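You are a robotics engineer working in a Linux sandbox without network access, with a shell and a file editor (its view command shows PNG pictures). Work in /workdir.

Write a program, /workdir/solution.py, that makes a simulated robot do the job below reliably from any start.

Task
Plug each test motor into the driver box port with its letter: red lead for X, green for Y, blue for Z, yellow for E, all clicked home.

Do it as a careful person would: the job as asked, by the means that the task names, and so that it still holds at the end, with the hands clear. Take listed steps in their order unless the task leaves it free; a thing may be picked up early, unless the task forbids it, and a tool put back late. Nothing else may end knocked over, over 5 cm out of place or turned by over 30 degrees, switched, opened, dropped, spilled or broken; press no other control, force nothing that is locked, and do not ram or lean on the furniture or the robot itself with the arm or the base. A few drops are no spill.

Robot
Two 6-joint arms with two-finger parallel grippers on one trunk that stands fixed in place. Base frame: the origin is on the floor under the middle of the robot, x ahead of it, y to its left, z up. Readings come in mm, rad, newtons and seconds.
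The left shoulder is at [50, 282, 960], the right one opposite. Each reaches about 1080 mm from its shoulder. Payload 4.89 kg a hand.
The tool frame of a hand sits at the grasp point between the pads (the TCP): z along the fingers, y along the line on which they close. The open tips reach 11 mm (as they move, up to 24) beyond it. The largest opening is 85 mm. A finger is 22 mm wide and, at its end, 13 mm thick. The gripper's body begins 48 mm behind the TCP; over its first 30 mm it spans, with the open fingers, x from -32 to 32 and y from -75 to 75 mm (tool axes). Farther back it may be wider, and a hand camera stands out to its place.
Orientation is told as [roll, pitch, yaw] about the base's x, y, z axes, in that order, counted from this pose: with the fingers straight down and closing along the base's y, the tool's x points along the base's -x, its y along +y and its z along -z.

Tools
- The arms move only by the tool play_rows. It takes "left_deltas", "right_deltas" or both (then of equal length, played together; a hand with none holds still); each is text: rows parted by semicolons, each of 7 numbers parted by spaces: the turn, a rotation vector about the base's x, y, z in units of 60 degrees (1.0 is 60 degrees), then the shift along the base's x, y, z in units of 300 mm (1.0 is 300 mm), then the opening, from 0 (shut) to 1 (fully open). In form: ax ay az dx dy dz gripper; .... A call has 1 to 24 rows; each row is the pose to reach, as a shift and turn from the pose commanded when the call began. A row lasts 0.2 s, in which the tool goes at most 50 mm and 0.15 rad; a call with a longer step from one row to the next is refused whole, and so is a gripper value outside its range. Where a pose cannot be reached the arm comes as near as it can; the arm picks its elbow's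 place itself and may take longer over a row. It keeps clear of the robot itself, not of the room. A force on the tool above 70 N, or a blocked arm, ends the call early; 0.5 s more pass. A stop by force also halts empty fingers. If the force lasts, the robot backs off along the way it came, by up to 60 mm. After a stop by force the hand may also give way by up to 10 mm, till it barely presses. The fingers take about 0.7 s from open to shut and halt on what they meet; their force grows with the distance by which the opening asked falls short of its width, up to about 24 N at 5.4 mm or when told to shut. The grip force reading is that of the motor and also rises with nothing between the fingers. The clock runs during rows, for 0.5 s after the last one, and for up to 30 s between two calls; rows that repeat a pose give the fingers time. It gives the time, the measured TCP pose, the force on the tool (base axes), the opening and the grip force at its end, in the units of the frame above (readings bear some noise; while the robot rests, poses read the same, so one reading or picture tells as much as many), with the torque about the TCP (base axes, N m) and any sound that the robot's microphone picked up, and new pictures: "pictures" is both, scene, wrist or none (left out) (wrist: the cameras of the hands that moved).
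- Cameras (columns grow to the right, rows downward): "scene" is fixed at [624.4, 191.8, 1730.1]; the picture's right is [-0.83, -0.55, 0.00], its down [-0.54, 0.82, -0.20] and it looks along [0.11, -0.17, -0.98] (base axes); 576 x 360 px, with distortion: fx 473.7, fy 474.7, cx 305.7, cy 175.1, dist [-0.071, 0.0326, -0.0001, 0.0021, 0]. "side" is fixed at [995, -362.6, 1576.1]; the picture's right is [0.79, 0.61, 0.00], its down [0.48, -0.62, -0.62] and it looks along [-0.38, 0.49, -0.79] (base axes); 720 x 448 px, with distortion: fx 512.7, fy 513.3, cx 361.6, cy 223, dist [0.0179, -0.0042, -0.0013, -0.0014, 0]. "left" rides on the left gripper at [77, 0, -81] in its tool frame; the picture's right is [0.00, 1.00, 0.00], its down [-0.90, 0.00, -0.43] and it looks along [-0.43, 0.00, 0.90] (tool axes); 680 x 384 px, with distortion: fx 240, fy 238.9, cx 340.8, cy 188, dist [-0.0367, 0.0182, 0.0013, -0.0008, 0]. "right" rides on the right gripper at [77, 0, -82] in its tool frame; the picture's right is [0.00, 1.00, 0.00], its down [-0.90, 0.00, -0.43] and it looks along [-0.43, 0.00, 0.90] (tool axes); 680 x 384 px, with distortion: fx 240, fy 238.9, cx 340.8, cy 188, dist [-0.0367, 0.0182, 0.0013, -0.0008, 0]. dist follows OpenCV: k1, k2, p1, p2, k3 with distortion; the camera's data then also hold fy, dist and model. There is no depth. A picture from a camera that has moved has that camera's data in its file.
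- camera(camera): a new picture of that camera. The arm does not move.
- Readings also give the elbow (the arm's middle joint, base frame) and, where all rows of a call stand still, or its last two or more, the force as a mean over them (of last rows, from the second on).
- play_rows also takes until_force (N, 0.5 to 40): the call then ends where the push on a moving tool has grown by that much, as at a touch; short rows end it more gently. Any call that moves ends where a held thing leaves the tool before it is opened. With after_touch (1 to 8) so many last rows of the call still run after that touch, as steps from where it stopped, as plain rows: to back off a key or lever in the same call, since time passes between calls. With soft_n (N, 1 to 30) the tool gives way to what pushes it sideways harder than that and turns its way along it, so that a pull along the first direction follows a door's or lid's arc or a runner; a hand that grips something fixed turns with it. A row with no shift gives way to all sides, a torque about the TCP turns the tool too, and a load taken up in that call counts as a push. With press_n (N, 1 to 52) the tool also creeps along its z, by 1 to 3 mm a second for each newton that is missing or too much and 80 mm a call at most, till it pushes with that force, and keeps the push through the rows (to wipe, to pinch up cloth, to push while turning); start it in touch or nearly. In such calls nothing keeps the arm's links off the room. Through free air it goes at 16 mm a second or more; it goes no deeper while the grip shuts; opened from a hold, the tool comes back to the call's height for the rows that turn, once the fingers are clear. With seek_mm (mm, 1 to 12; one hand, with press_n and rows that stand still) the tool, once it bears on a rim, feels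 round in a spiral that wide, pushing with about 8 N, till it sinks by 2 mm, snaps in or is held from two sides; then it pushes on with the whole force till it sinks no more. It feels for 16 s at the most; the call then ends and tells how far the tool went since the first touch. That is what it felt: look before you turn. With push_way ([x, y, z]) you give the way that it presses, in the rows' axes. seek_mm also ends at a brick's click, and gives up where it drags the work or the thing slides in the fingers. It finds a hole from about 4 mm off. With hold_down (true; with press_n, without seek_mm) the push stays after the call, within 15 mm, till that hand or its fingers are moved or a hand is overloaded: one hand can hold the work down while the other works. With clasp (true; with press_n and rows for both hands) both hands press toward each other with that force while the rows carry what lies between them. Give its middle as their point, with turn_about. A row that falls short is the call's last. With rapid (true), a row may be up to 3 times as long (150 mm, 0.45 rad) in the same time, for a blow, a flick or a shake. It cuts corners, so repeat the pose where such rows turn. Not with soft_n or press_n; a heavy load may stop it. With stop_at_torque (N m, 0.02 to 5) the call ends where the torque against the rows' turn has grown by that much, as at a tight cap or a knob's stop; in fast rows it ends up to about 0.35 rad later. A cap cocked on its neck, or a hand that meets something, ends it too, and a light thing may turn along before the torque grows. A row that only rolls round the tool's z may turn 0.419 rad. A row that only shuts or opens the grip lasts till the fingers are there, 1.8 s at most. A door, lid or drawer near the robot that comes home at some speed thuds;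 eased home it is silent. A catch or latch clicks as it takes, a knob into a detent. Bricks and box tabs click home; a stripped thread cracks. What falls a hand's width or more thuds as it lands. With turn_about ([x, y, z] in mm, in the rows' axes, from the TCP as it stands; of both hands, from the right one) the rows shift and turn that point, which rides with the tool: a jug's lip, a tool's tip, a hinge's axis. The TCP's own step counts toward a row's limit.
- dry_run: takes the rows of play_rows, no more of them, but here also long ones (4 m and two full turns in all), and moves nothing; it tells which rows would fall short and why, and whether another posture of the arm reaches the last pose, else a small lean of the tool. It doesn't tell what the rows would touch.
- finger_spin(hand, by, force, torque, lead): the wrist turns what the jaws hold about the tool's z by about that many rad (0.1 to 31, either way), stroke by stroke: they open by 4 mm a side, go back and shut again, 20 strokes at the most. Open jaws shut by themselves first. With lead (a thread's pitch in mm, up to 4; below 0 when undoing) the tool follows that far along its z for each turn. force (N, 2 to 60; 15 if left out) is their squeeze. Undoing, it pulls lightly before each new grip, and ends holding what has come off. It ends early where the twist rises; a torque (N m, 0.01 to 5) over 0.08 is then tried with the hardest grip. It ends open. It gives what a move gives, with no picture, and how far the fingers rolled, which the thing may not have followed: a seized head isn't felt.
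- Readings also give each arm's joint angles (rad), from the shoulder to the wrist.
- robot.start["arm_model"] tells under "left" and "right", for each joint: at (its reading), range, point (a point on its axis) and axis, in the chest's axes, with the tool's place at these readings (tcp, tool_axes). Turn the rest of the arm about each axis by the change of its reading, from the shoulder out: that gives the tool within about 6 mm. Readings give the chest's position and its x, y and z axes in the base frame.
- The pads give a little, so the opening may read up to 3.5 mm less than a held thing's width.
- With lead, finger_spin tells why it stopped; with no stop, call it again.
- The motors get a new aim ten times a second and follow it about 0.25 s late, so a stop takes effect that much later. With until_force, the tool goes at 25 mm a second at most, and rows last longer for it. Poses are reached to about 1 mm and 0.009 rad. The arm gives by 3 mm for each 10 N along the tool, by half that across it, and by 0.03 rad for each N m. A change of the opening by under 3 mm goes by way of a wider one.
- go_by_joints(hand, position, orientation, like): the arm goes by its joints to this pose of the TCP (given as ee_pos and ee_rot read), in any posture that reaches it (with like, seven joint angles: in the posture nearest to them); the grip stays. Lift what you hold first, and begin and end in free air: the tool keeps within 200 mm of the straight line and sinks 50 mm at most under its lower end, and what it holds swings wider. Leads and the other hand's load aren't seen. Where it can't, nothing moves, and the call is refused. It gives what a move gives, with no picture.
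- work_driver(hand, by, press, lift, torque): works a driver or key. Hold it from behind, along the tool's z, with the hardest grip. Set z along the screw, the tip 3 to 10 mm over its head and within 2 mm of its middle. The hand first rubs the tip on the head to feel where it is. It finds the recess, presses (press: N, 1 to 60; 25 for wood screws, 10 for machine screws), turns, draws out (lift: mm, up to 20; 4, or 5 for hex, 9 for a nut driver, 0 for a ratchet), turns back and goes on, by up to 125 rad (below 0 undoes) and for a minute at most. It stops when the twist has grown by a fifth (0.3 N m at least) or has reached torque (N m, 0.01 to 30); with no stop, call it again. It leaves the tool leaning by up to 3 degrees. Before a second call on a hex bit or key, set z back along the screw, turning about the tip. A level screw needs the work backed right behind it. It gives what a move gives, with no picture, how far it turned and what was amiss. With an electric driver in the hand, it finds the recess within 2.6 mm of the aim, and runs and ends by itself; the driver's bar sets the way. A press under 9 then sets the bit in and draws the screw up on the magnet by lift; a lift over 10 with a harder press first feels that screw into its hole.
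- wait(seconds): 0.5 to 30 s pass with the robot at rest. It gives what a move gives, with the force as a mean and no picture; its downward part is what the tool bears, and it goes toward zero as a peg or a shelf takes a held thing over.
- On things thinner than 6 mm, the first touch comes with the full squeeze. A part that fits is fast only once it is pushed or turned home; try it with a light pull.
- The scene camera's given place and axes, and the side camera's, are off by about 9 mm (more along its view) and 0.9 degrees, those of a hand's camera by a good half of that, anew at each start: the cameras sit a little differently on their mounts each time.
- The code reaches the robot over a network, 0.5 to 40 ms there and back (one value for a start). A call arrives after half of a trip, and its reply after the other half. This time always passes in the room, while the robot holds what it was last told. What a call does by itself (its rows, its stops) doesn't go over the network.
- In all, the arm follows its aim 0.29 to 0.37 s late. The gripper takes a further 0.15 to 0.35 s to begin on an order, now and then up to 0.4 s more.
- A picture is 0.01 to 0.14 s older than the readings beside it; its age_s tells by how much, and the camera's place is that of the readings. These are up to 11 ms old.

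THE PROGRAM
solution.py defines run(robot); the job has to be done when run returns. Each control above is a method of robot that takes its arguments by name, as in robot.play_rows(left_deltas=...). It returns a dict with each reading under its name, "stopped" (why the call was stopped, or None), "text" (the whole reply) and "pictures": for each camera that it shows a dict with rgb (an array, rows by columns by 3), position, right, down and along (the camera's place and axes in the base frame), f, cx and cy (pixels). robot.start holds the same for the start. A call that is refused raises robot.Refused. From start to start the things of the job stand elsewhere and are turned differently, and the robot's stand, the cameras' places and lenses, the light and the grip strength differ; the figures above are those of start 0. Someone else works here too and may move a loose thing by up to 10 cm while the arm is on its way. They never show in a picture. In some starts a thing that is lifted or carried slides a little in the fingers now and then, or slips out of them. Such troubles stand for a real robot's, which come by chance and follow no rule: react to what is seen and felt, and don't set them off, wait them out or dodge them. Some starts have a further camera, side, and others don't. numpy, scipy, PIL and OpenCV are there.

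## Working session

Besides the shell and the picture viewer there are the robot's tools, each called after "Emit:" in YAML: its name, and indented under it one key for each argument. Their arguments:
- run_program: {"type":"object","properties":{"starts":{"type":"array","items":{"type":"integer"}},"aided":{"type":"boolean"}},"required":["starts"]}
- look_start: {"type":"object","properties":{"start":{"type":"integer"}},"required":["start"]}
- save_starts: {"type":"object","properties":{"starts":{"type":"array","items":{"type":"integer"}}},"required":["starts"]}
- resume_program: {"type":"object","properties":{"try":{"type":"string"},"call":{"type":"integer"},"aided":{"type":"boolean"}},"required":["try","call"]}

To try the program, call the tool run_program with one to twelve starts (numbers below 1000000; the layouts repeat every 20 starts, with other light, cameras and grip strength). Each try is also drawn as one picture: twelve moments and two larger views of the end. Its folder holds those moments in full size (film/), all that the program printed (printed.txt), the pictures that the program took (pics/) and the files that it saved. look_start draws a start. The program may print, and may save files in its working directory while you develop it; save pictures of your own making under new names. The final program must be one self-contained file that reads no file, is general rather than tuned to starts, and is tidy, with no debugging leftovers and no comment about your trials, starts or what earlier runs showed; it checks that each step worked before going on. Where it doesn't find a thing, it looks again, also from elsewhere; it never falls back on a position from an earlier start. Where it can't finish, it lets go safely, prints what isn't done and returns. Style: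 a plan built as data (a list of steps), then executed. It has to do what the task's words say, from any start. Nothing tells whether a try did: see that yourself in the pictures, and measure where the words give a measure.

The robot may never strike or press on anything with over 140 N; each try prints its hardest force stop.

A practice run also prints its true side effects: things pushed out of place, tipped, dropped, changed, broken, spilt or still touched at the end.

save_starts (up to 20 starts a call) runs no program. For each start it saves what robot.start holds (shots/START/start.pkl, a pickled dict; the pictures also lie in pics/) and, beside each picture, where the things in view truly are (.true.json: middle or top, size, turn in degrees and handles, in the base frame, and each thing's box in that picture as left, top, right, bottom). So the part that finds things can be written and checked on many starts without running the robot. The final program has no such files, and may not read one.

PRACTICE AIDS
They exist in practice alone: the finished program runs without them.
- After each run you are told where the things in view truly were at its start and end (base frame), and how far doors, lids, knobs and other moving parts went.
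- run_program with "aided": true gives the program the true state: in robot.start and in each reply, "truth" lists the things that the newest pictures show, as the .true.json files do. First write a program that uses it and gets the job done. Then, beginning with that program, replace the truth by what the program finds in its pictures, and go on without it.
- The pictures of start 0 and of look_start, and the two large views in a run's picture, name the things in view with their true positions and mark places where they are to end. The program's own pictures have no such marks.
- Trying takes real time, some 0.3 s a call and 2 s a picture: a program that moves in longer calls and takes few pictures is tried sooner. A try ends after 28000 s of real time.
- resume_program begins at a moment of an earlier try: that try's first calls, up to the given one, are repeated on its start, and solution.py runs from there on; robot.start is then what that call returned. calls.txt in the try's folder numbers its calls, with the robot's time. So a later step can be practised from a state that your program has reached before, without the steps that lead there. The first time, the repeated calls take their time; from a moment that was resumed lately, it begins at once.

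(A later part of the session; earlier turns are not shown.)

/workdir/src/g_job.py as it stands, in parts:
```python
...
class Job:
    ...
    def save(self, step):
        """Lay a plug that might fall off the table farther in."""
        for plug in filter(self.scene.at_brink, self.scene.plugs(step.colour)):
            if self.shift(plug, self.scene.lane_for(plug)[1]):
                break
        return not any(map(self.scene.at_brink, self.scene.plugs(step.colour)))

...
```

View /workdir/v/end340.png

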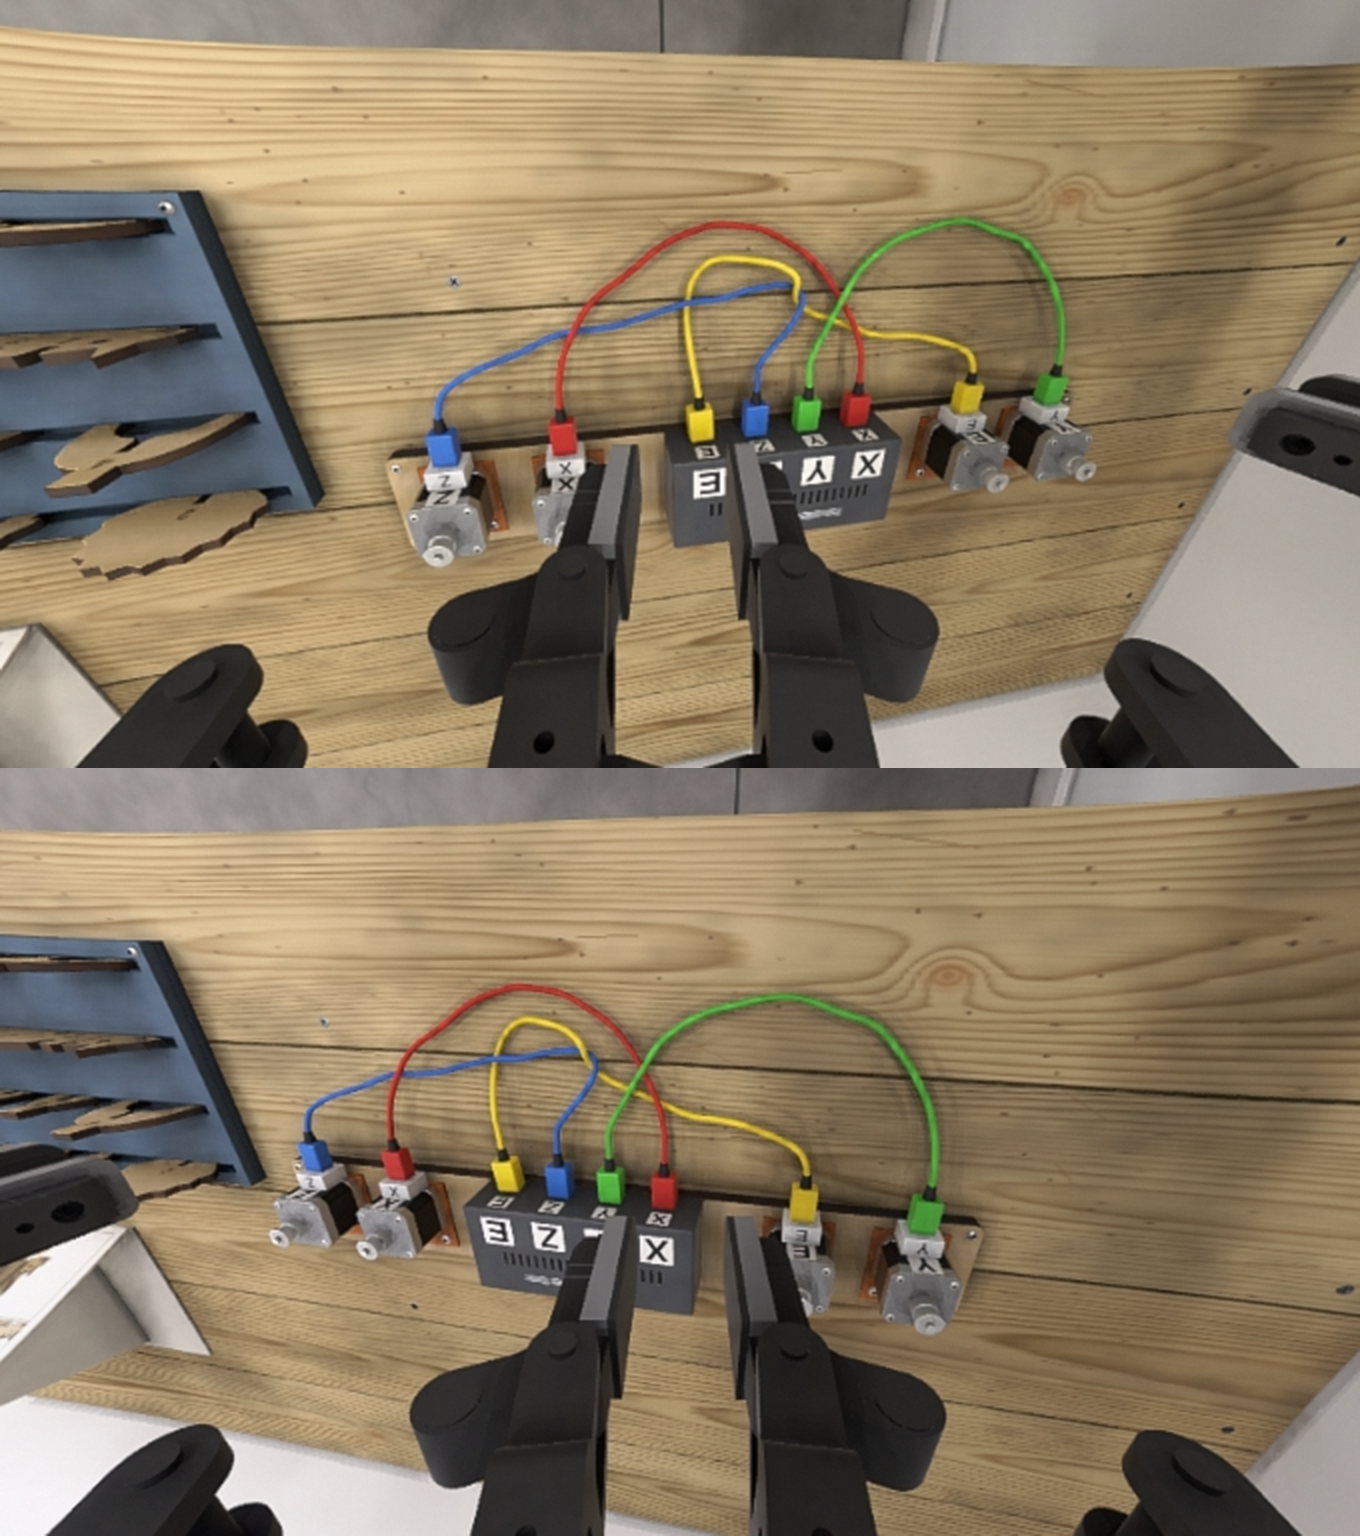

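```bash
cd /workdir && for r in 011 012 013 014; do echo == $r; awk '/^def exp\(/,/^def _setup|^def run/' runs/${r}_start87/solution.py | head -45 | cut -c1-220; echo -- log; tail -45 runs/${r}_start87/log.txt | cut -c1-200; done; ls runs/035_start347/pics | grep right.png | tr '\n' ' '
```

```text
== 011
def exp(a):
    h='right'; a.grip[h]=0
    p=a.pose(h)
    for k in range(1,16):
        a.move({h:[p.shifted([-2*k,0,-min(k,3)])]},rest=2)
        _say('   true',[ _e(t[1]) for t in _truth('yellow')], a.reply[h+'_ft_torque'])
        if k%3==0: a.look(h); _say('   true',[ _e(t[1]) for t in _truth('yellow')])
        if a.opening(h)<10: break

def run(robot):
-- log
   #1 113.1 r(12.6 -286.9 8.6|-80 -13 1) off [ 1.  -0.2  1.1] F[ 3.3 -2.2  1.3] o16.3   
   true ['(-64.1 61.5 8.4|87 1 0)', '(12.8 -290.8 8.5|-79 -12 0)'] [-0.14, -0.1, -0.03]
   #2 114.5 r(11.0 -286.9 8.4|-79 -12 1) off [ 1.4 -0.3  1.9] F[ 8.2 -2.7  4.2] o16.3   
   true ['(-64.0 60.5 8.4|88 0 0)', '(11.8 -290.8 8.5|-79 -12 0)'] [-0.1, -0.22, -0.13]
   #3 115.7 r(10.4 -286.7 8.7|-79 -13 1) off [ 2.8 -0.   3.1] F[12.4 -4.7  7. ] o16.3   
   true ['(-65.0 60.5 8.4|88 0 0)', '(10.8 -289.8 8.5|-79 -12 0)'] [-0.17, -0.37, -0.12]
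   #4 116.5 r(10.1 -286.6 8.7|-79 -13 1) off [-0.3  0.1 -0. ] F[11.6 -4.7  7.1] o16.3 {'pictures': 'wrist'}  
   true ['(-64.9 60.5 8.4|89 1 0)', '(10.8 -289.8 8.5|-79 -12 0)']
   #5 117.8 r(9.1 -286.8 8.4|-79 -13 1) off [ 3.5 -0.2  2.8] F[17.6 -1.6 12. ] o16.3   
   true ['(-64.9 60.5 8.4|89 1 0)', '(9.8 -290.8 8.5|-79 -12 0)'] [-0.07, -0.52, -0.16]
   #6 119.0 r(6.5 -287.0 8.3|-80 -13 1) off [ 2.9 -0.3  2.7] F[25.7 -2.8 14.5] o16.3   
   true ['(-64.9 59.5 8.4|89 1 0)', '(6.9 -290.8 8.5|-80 -12 0)'] [-0.1, -0.69, -0.29]
   #7 120.2 r(4.8 -286.6 8.5|-79 -13 1) off [ 3.2 -0.   2.9] F[33.5 -3.5 18. ] o16.3   
   true ['(-64.9 59.5 8.4|89 0 0)', '(5.8 -290.8 8.5|-79 -12 0)'] [-0.08, -0.8, 0.0]
   #8 121.0 r(4.2 -286.6 8.5|-79 -13 1) off [-0.5  0.1 -0. ] F[31.7 -3.8 18.4] o16.3 {'pictures': 'wrist'}  
   true ['(-65.9 59.5 8.4|89 1 0)', '(4.8 -290.8 8.5|-79 -12 0)']
   #9 122.2 r(2.6 -286.7 8.2|-79 -12 1) off [ 3.  -0.   2.7] F[40.1 -2.9 19. ] o16.3   
   true ['(-66.0 59.5 8.4|88 1 -0)', '(3.8 -290.8 8.6|-79 -11 0)'] [-0.13, -1.01, 0.12]
   #10 123.5 r(0.2 -286.7 8.0|-79 -12 1) off [ 2.6 -0.   2.5] F[48.1 -2.2 22.1] o16.3   
   true ['(-66.0 59.5 8.4|88 1 -0)', '(0.8 -290.8 8.5|-79 -12 0)'] [-0.12, -1.12, 0.3]
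   #11 124.7 r(-1.6 -286.4 8.1|-79 -13 1) off [2.8 0.3 2.5] F[54.5 -3.4 24.7] o16.3   
   true ['(-66.0 59.5 8.4|88 1 -0)', '(-0.2 -289.8 8.5|-79 -12 0)'] [-0.17, -1.25, 0.35]
   #12 125.5 r(-1.9 -286.2 8.2|-79 -13 1) off [-0.4  0.2  0.1] F[52.3 -3.3 25.3] o16.3 {'pictures': 'wrist'}  
   true ['(-66.0 59.5 8.4|88 1 -0)', '(-1.3 -289.8 8.5|-78 -12 0)']
   #13 126.7 r(-3.6 -286.3 7.8|-79 -12 1) off [2.8 0.3 2.3] F[57.7 -2.  27.7] o16.3   
   true ['(-66.0 59.5 8.4|88 1 -0)', '(-2.2 -290.8 8.5|-79 -12 0)'] [-0.18, -1.29, 0.48]
   #14 127.7 r(3.6 -287.2 8.9|-80 -12 2) off [12.  -0.5  3.3] F[63.8 -2.3 31. ] o16.3  stopped in row 3 (right hand): the force on the tool passed its limit at 72 N (the readings are from after the ['
   true ['(-66.0 59.5 8.4|88 1 -0)', '(4.8 -291.8 9.6|-79 -11 0)'] [-0.16, -0.59, -0.02]
   #15 128.9 r(-2.9 -287.5 9.9|-79 -13 2) off [ 7.5 -0.9  4.4] F[43.9  0.6  0.1] o16.4   ['stops so far: 1, the hardest at 72 N']
   true ['(-66.0 59.5 8.4|88 1 -0)', '(-1.3 -291.8 9.5|-77 -13 0)'] [-0.23, -1.12, 0.37]
   #16 129.7 r(-3.1 -287.2 10.4|-79 -13 2) off [-0.2  0.3  0.5] F[43.6  1.1  0. ] o16.4 {'pictures': 'wrist'}  ['stops so far: 1, the hardest at 72 N']
   true ['(-66.0 59.5 8.4|88 1 -0)', '(-1.3 -291.9 10.4|-77 -14 -0)']
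   #17 131.5 r(-11.0 -280.6 19.6|-80 -12 2) off [ 1.4  6.  14.1] F[45.3  5.5 18.1] o0.0  stopped in row 3 (right hand): the force on the tool passed its limit at 70 N (the readings are from after the 
   true ['(-66.0 59.5 8.4|88 1 -0)', '(-5.7 -287.4 10.8|-118 -23 0)'] [-0.04, 0.01, 0.02]
== 012
def exp(a):
    h='right'; a.grip[h]=0
    def tr(): a.look(h); _say('   true',[ _e(t[1]) for t in _truth('yellow')])
    def press(way,n,rows=24):
        a.move({h:[a.pose(h)]},rest=rows-1,press_n=n,push_way=list(a.frame.R@np.array(way,float)/np.linalg.norm(way)))
    _say('lengthwise')
    p=a.pose(h)
    for k in range(3): press([0,-1,0],30); tr()
    _say('diag')
    for k in range(3): press([-1,-1,0],30); tr()
    _say('side')
    for k in range(4): press([-1,0,0],30); tr()
    _say('up')
    for k in range(2): press([-1,-0.3,1],25); tr()

def run(robot):
-- log
lengthwise
   #1 117.3 r(12.6 -296.0 8.4|-79 -10 1) off [-1.  -9.4 -0.2] F[ 0.7 25.7  0. ] o16.3 {'press_n': 30}  
   #2 118.1 r(12.6 -296.0 8.4|-79 -10 1) off [0. 0. 0.] F[ 1.2 30.9  0.1] o16.3 {'pictures': 'wrist'}  
   true ['(-64.1 61.5 8.4|87 0 0)', '(13.8 -299.8 8.7|-79 -10 0)']
   #3 123.5 r(12.4 -296.0 8.4|-79 -10 1) off [-0.2  0.   0. ] F[ 1.2 30.   0.1] o16.3 {'press_n': 30}  
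   #4 124.4 r(12.4 -296.0 8.4|-79 -10 1) off [0. 0. 0.] F[ 1.5 30.6 -0.1] o16.3 {'pictures': 'wrist'}  
   true ['(-64.1 60.5 8.4|87 1 0)', '(12.8 -299.8 8.7|-79 -10 0)']
   #5 129.8 r(12.5 -296.0 8.4|-79 -10 1) off [ 0.1 -0.   0. ] F[ 1.3 30.2 -0. ] o16.3 {'press_n': 30}  
   #6 130.6 r(12.5 -296.0 8.4|-79 -10 1) off [0. 0. 0.] F[ 1.3 30.7 -0.1] o16.3 {'pictures': 'wrist'}  
   true ['(-64.1 60.5 8.4|87 1 0)', '(12.8 -299.8 8.7|-79 -10 0)']
diag
   #7 136.1 r(10.9 -296.1 8.2|-79 -10 1) off [-1.6 -0.1 -0.2] F[ 5.9 35.3  0. ] o16.3 {'press_n': 30}  
   #8 136.9 r(10.9 -296.1 8.2|-79 -10 1) off [0. 0. 0.] F[ 6.  36.4 -0.2] o16.3 {'pictures': 'wrist'}  
   true ['(-64.0 60.5 8.4|88 0 0)', '(11.8 -299.8 7.7|-79 -9 0)']
   #9 142.3 r(10.9 -296.1 8.2|-79 -10 1) off [0. 0. 0.] F[ 6.  35.9 -0.1] o16.3 {'press_n': 30}  
   #10 143.1 r(10.9 -296.1 8.2|-79 -10 1) off [0. 0. 0.] F[ 5.7 36.   0.1] o16.3 {'pictures': 'wrist'}  
   true ['(-64.0 60.5 8.4|88 0 0)', '(11.8 -299.8 7.7|-79 -9 0)']
   #11 148.6 r(10.9 -296.1 8.2|-79 -10 1) off [0. 0. 0.] F[ 5.8 35.9 -0.1] o16.3 {'press_n': 30}  
   #12 149.4 r(10.9 -296.1 8.2|-79 -10 1) off [0. 0. 0.] F[ 5.8 35.8  0. ] o16.3 {'pictures': 'wrist'}  
   true ['(-64.0 60.5 8.4|88 0 0)', '(11.8 -299.8 7.7|-79 -9 0)']
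side
   #13 154.8 r(3.8 -297.5 10.2|-79 -11 3) off [-7.1 -1.4  2.1] F[26.1 37.1 -0.8] o16.5 {'press_n': 30}  
   #14 155.6 r(3.6 -297.8 10.4|-79 -11 3) off [-0.2 -0.2  0.2] F[30.1 35.  -5.3] o16.5 {'pictures': 'wrist'}  
   true ['(-65.0 60.5 8.4|88 0 0)', '(4.7 -299.8 9.6|-78 -11 0)']
   #15 161.1 r(3.3 -298.5 11.5|-80 -11 3) off [-0.3 -0.8  1.1] F[29.8 34.4 -5.6] o16.5 {'press_n': 30}  
   #16 161.9 r(3.2 -298.6 11.6|-80 -11 3) off [-0.1 -0.1  0.1] F[29.5 32.5 -3.8] o16.5 {'pictures': 'wrist'}  
   true ['(-64.9 60.5 8.4|89 0 0)', '(3.7 -299.8 9.5|-78 -12 0)']
   #17 167.4 r(3.1 -299.8 12.4|-80 -11 3) off [-0.  -1.1  0.8] F[29.6 31.4 -3.2] o16.5 {'press_n': 30}  
   #18 168.2 r(2.7 -299.9 12.6|-80 -11 3) off [-0.4 -0.1  0.2] F[31.1 30.6 -1.8] o16.9 {'pictures': 'wrist'}  
   true ['(-64.9 60.5 8.4|89 0 0)', '(3.7 -299.8 10.5|-78 -13 0)']
   #19 173.7 r(2.8 -300.7 13.5|-80 -11 3) off [ 0.1 -0.9  0.9] F[29.8 29.8 -1.4] o16.3 {'press_n': 30}  
   #20 174.5 r(2.7 -300.9 13.6|-80 -11 3) off [-0.1 -0.2  0.1] F[28.  27.9  0.4] o16.7 {'pictures': 'wrist'}  
   true ['(-64.9 59.5 8.4|89 0 0)', '(3.7 -299.9 11.3|-77 -15 0)']
up
   #21 176.1 r(-6.1 -313.7 14.2|-80 -12 1) off [ -8.7 -12.8   0.6] F[20.2 20.   4.8] o0.0 {'press_n': 25} stopped in row 6 (right hand): the held thing left the tool; the commanded pose is now the mea
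   #22 176.9 r(-6.1 -313.7 14.2|-80 -12 1) off [-0.  0. -0.] F[-1.  -2.8  1.9] o0.0 {'pictures': 'wrist'}  
   true ['(-64.9 59.5 8.4|89 1 0)', '(10.6 -289.9 10.9|-90 -21 0)']
   #23 182.3 r(-61.1 -329.5 69.3|-80 -12 1) off [-54.9 -15.9  55.1] F[-0.3 -0.2  0. ] o0.0 {'press_n': 25}  
   #24 183.1 r(-61.1 -329.6 69.3|-80 -12 1) off [-0. -0. -0.] F[ 0.1  0.  -0.2] o0.0 {'pictures': 'wrist'}  
   true ['(-64.9 59.5 8.4|89 0 0)', '(10.5 -291.8 9.3|-89 -16 0)']
== 013
def exp(a):
    h='right'
    socks=[Socket(n+' '+l,LEAD_OF[l],y) for n,ys,ls in (('port',PORT_Y,'XYZE'),('motor',MOTOR_Y,'YEXZ')) for y,l in zip(ys,ls)]
    j=Job(a,socks); j.survey()
    plug=j.scene.plugs('yellow')[0]
    g=j.scene.by_sides(plug,plug.pose,[h]); held=j.take(plug,g,plug.pose)
    def tr(): a.look(h); _say('   true',[ _e(t[1]) for t in _truth('yellow')])
    def press(way,n,rows=24):
        a.move({h:[a.pose(h)]},rest=rows-1,press_n=n,push_way=list(a.frame.R@np.array(way,float)/np.linalg.norm(way)))
    A=np.array([2,-245,0.]); d=np.array([-0.45,-0.1,0.89]); d/=np.linalg.norm(d)
    R=turn(-100,-20)
    a.move({h:[a.pose(h).shifted(60*EZ),Pose(A+d*270,R)]},pace=25)
    a.move({h:[Pose(A+d*370,R)]},pace=4,until_force=8); tr()
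    for n in (20,30,40,50,52):
        press(d,n,12); tr()
        if a.opening(h)<10 or np.linalg.norm(a.force(h))<8: break

def run(robot):
-- log
   #1 287.1 l(-104.2 100.6 199.8|-0 0 -10) off [ 0.8  0.6 -0.2] F[ 0.6 -0.6  0.6] o22.3 r(-105.5 -101.7 200.6|-0 -0 10) off [-0.5 -1.7  0.6] F[-0.  -0.4 -0.1] o22.3 {'pictures': 'wrist'}  ['stops so f
survey  r(-15 316 5|80) r(-70 -53 7|-86) g(-166 141 6|84) g(-192 -231 6|-99) b(-159 255 7|80) b(-212 -113 7|-91) y(4 -291 12|-94) y(-32 71 6|180) []
  MISMATCH yellow (-27.7 69.4 6.4|92 0 0)
== 014
def exp(a):
    h='left'
    socks=[Socket(n+' '+l,LEAD_OF[l],y) for n,ys,ls in (('port',PORT_Y,'XYZE'),('motor',MOTOR_Y,'YEXZ')) for y,l in zip(ys,ls)]
    j=Job(a,socks); j.survey()
    plug=j.scene.plugs('yellow')[0]
    g=j.scene.by_sides(plug,plug.pose,[h]); held=j.take(plug,g,plug.pose)
    def tr(): a.look(h); _say('   true',[ _e(t[1]) for t in _truth('yellow')])
    def press(way,n,rows=24):
        a.move({h:[a.pose(h)]},rest=rows-1,press_n=n,push_way=list(a.frame.R@np.array(way,float)/np.linalg.norm(way)))
    A=np.array([2,-245,0.]); d=np.array([-0.4,0.35,0.85]); d/=np.linalg.norm(d)
    R=turn(100,-20)
    a.move({'right':[place(-260,-400,230)]}); a.move({h:[a.pose(h).shifted([0,-40,60]),Pose(A+d*270,R)]},pace=25)
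    a.move({h:[Pose(A+d*370,R)]},pace=4,until_force=8); tr()
    for n in (20,30,40,50,52):
        press(d,n,12); tr()
        if a.opening(h)<10 or np.linalg.norm(a.force(h))<8: break

def run(robot):
-- log
   #1 99.1 l(-104.0 100.0 199.8|-0 0 -10) off [ 1.   0.  -0.2] F[ 0.3 -0.1  0.4] o21.9 r(-104.7 -99.3 200.9|-0 -0 10) off [0.3 0.7 0.9] F[ 0.1 -0.2 -0.1] o21.9 {'pictures': 'wrist'}  
survey  r(-15 318 5|80) r(-70 -52 6|-88) g(-168 141 6|85) g(-192 -231 6|-99) b(-159 255 6|79) b(-213 -113 7|-91) y(14 -289 10|-77) y(-73 62 7|100) ['r<y']
   #2 105.3 l(-73.6 61.4 55.1|99 -12 0) off [-0.5  0.7 -0.2] F[ 0.3 -0.3  0.7] o26.8 r(-190.3 -295.8 230.7|-0 0 -0) off [-0.3 -0.8  0.7] F[-0.7  0.5  0.2] o21.9   
   #3 106.1 l(-73.6 61.4 55.2|99 -12 0) off [0.  0.  0.1] F[-0.1  0.3 -0. ] o26.8 {'pictures': 'wrist'}  
 closer yellow (-73.3 62.2 6.7|100 2 0) -> (-74.0 62.8 6.3|100 1 -0) true (-73.2 62.6 6.6|100 3 0) 0.92 0.81
 sides ('left', '(-73.7 61.3 7.3|100 -12 -0)', 27.0, 1.16, None)
   #4 107.4 l(-74.1 61.3 28.8|100 -12 0) off [-0.4  0.  -0.5] F[-0.  -0.1  0.9] o26.8   
   #5 110.0 l(-73.6 61.2 7.8|100 -12 0) off [ 0.1 -0.1  0.5] F[ 0.3  0.4 -0.5] o26.8 {'until_force': 4.0}  
   #6 111.4 l(-73.6 61.2 7.8|100 -12 -0) off [-0. -0. -0.] F[-0.  -0.1  0.1] o15.7   
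   #7 112.9 r(-261.7 -399.7 230.1|-0 0 0) off [-1.7  0.3  0.1] F[0.4 0.7 0.1] o21.9   
   #8 116.3 l(-105.8 -150.6 228.5|100 -20 0) off [-0.1  0.2 -0.4] F[-0.1  0.  -0.2] o15.7   
   #9 119.9 l(-126.0 -132.9 271.6|100 -20 -0) off [ 19.6 -17.1 -42.1] F[ 1.4 -1.7 -4.3] o15.7 {'until_force': 8} stopped in row 14 (left hand): the force on the tool changed by as much as was asked; t
   #10 120.7 l(-125.4 -133.1 272.2|100 -20 -0) off [ 0.6 -0.2  0.6] F[ 2.  -1.3 -4.4] o15.7 {'pictures': 'wrist'}  
   true ['(-125.5 -131.3 272.0|100 -6 0)', '(12.2 -289.8 9.3|-84 -16 -0)']
   #11 123.8 l(-128.8 -129.8 276.9|100 -20 -0) off [-3.4  3.3  4.7] F[  6.1  -4.7 -13.5] o15.7 {'press_n': 20}  
   #12 124.8 l(-129.3 -129.6 279.1|100 -20 -0) off [-0.5  0.2  2.2] F[  7.4  -5.7 -16.4] o15.7 {'pictures': 'wrist'}  
   true ['(-129.5 -127.3 277.9|100 -7 0)', '(12.2 -289.8 9.3|-84 -16 -0)']
   #13 127.8 l(-130.1 -128.3 280.5|100 -20 0) off [-0.8  1.3  1.4] F[ 11.1  -8.5 -23.9] o15.7 {'press_n': 30}  
   #14 128.6 l(-130.2 -128.3 280.7|100 -20 0) off [-0.1  0.   0.2] F[ 11.1  -8.5 -24.6] o15.7 {'pictures': 'wrist'}  
   true ['(-130.4 -126.3 279.7|101 -9 -0)', '(12.2 -290.8 9.3|-84 -16 -0)']
   #15 131.7 l(-132.2 -126.2 284.7|100 -19 -0) off [-2.   2.1  4. ] F[ 14.7 -11.6 -31.8] o15.7 {'press_n': 40}  
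   #16 132.5 l(-132.1 -126.2 284.7|100 -19 -0) off [ 0.1 -0.   0. ] F[ 15.3 -12.1 -33. ] o15.7 {'pictures': 'wrist'}  
   true ['(-132.4 -124.3 283.5|101 -12 -0)', '(12.2 -290.8 9.3|-84 -16 -0)']
   #17 134.1 l(-140.2 -120.4 307.9|100 -20 -0) off [-8.1  5.8 23.2] F[ 12.3 -10.5 -27.5] o0.1 {'press_n': 50} stopped in row 6 (left hand): the held thing left the tool; the commanded pose is now the 
   #18 134.9 l(-140.8 -120.1 308.5|100 -20 -0) off [-0.6  0.3  0.6] F[ 0.3 -0.2 -0.3] o0.1 {'pictures': 'wrist'}  
   true ['(-229.6 -30.8 9.6|112 18 0)', '(12.2 -289.9 9.2|-84 -17 -0)']
000_right.png 001_right.png 003_right.png 005_right.png 006_right.png 008_right.png 009_right.png 013_right.png 023_right.png 038_right.png 041_right.png 052_right.png 067_right.png 081_right.png 094_right.png 108_right.png 122_right.png 135_right.png 148_right.png 161_right.png 174_right.png 186_right.png 200_right.png 211_right.png 222_right.png 233_right.png 244_right.png 255_right.png 267_right.png 278_right.png 289_right.png 300_right.png 310_right.png 322_right.png 333_right.png 343_right.png 346_right.png 350_right.png 355_right.png 357_right.png 361_right.png 367_right.png 369_right.png 373_right.png 378_right.png 380_right.png 384_right.png 390_right.png 392_right.png 396_right.png 401_right.png 403_right.png 407_right.png 413_right.png 415_right.png 419_right.png 422_right.png 431_right.png 434_right.png 453_right.png 470_right.png 487_right.png 489_right.png 494_right.png 498_right.png 506_right.png 508_right.png 517_right.png 519_right.png 523_right.png 525_right.png 534_right.png 545_right.png 557_right.png 569_right.png 580_right.png 592_right.png 603_right.png 615_right.png 617_right.png 622_right.png 627_right.png 629_right.png 634_right.png 639_right.png 641_right.png 645_right.png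 650_right.png 652_right.png 656_right.png 662_right.png 664_right.png 668_right.png 671_right.png 673_right.png 679_right.png 690_right.png 701_right.png 711_right.png 722_right.png 733_right.png 744_right.png 
```

```bash
cd /workdir && python - <<'E'
from PIL import Image
fs=['008_right','009_right','013_right','041_right']
W=Image.new('RGB',(1360,768))
for i,f in enumerate(fs):
    W.paste(Image.open(f'runs/035_start347/pics/{f}.png'),((i%2)*680,(i//2)*384))
W.save('v/p347.png')
E
```

```text
(no output)
```

View /workdir/v/p347.png

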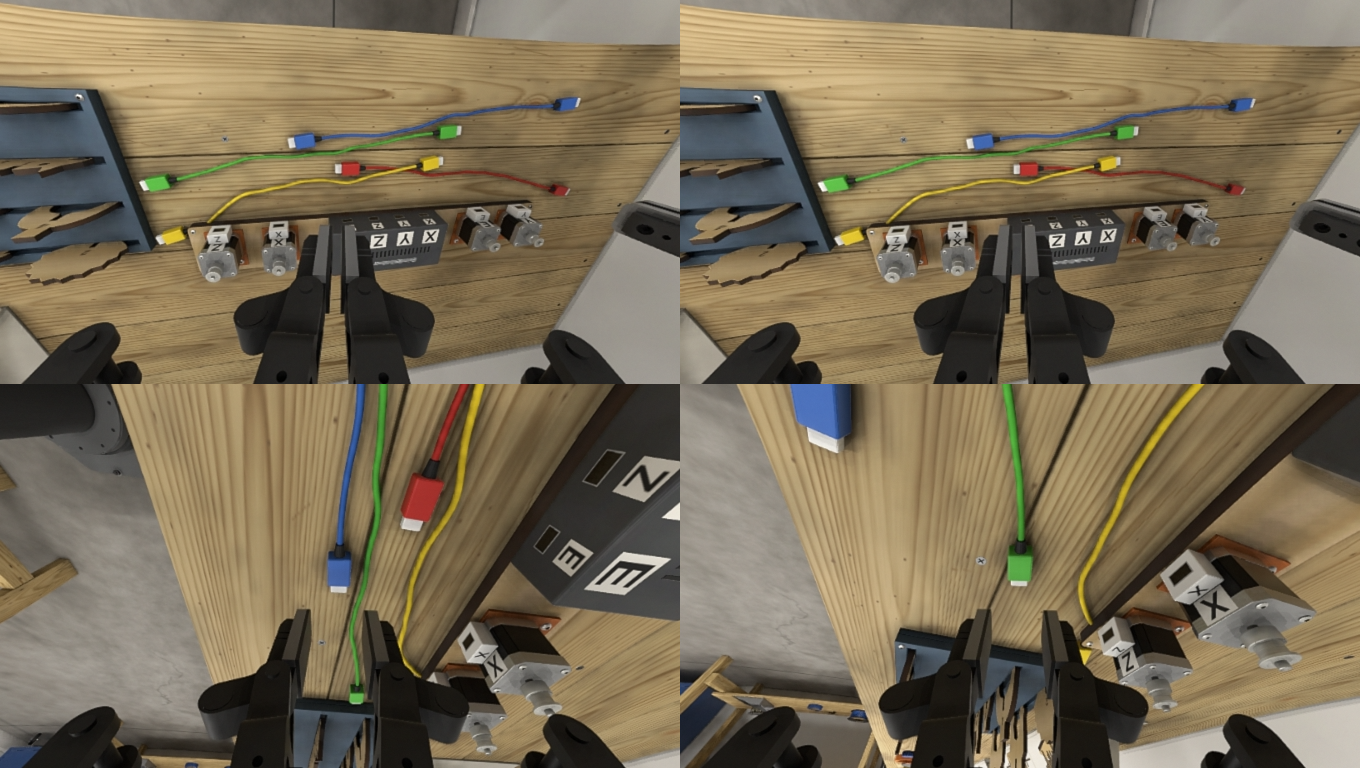

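```bash
cd /workdir && for r in runs/032_* runs/033_* runs/035_*; do cmp -s solution.py $r/solution.py && s=same || s=DIFF; echo "$r $s slips=$(grep -c slipped $r/printed.txt) $(tail -1 $r/printed.txt)"; done
```

```text
runs/032_start320 same slips=0 All four leads are clicked home.
runs/032_start321 same slips=0 All four leads are clicked home.
runs/032_start322 same slips=0 All four leads are clicked home.
runs/032_start323 same slips=0 All four leads are clicked home.
runs/032_start324 same slips=0 All four leads are clicked home.
runs/032_start325 same slips=0 All four leads are clicked home.
runs/032_start326 same slips=0 All four leads are clicked home.
runs/032_start327 same slips=0 Not done: no plug is clicked home in port E, motor E.
runs/032_start328 same slips=0 All four leads are clicked home.
runs/032_start329 same slips=0 All four leads are clicked home.
runs/033_start330 same slips=0 All four leads are clicked home.
runs/033_start331 same slips=0 All four leads are clicked home.
runs/033_start332 same slips=0 All four leads are clicked home.
runs/033_start333 same slips=0 All four leads are clicked home.
runs/033_start334 same slips=0 All four leads are clicked home.
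runs/033_start335 same slips=1 All four leads are clicked home.
runs/033_start336 same slips=2 All four leads are clicked home.
runs/033_start337 same slips=0 All four leads are clicked home.
runs/033_start338 same slips=0 All four leads are clicked home.
runs/033_start339 same slips=0 All four leads are clicked home.
runs/035_start340 same slips=1 All four leads are clicked home.
runs/035_start341 same slips=0 All four leads are clicked home.
runs/035_start342 same slips=0 All four leads are clicked home.
runs/035_start343 same slips=0 All four leads are clicked home.
runs/035_start344 same slips=0 All four leads are clicked home.
runs/035_start345 same slips=0 All four leads are clicked home.
runs/035_start346 same slips=0 All four leads are clicked home.
runs/035_start347 same slips=0 Not done: no plug is clicked home in port E, motor E.
runs/035_start348 same slips=0 All four leads are clicked home.
runs/035_start349 same slips=0 All four leads are clicked home.
```

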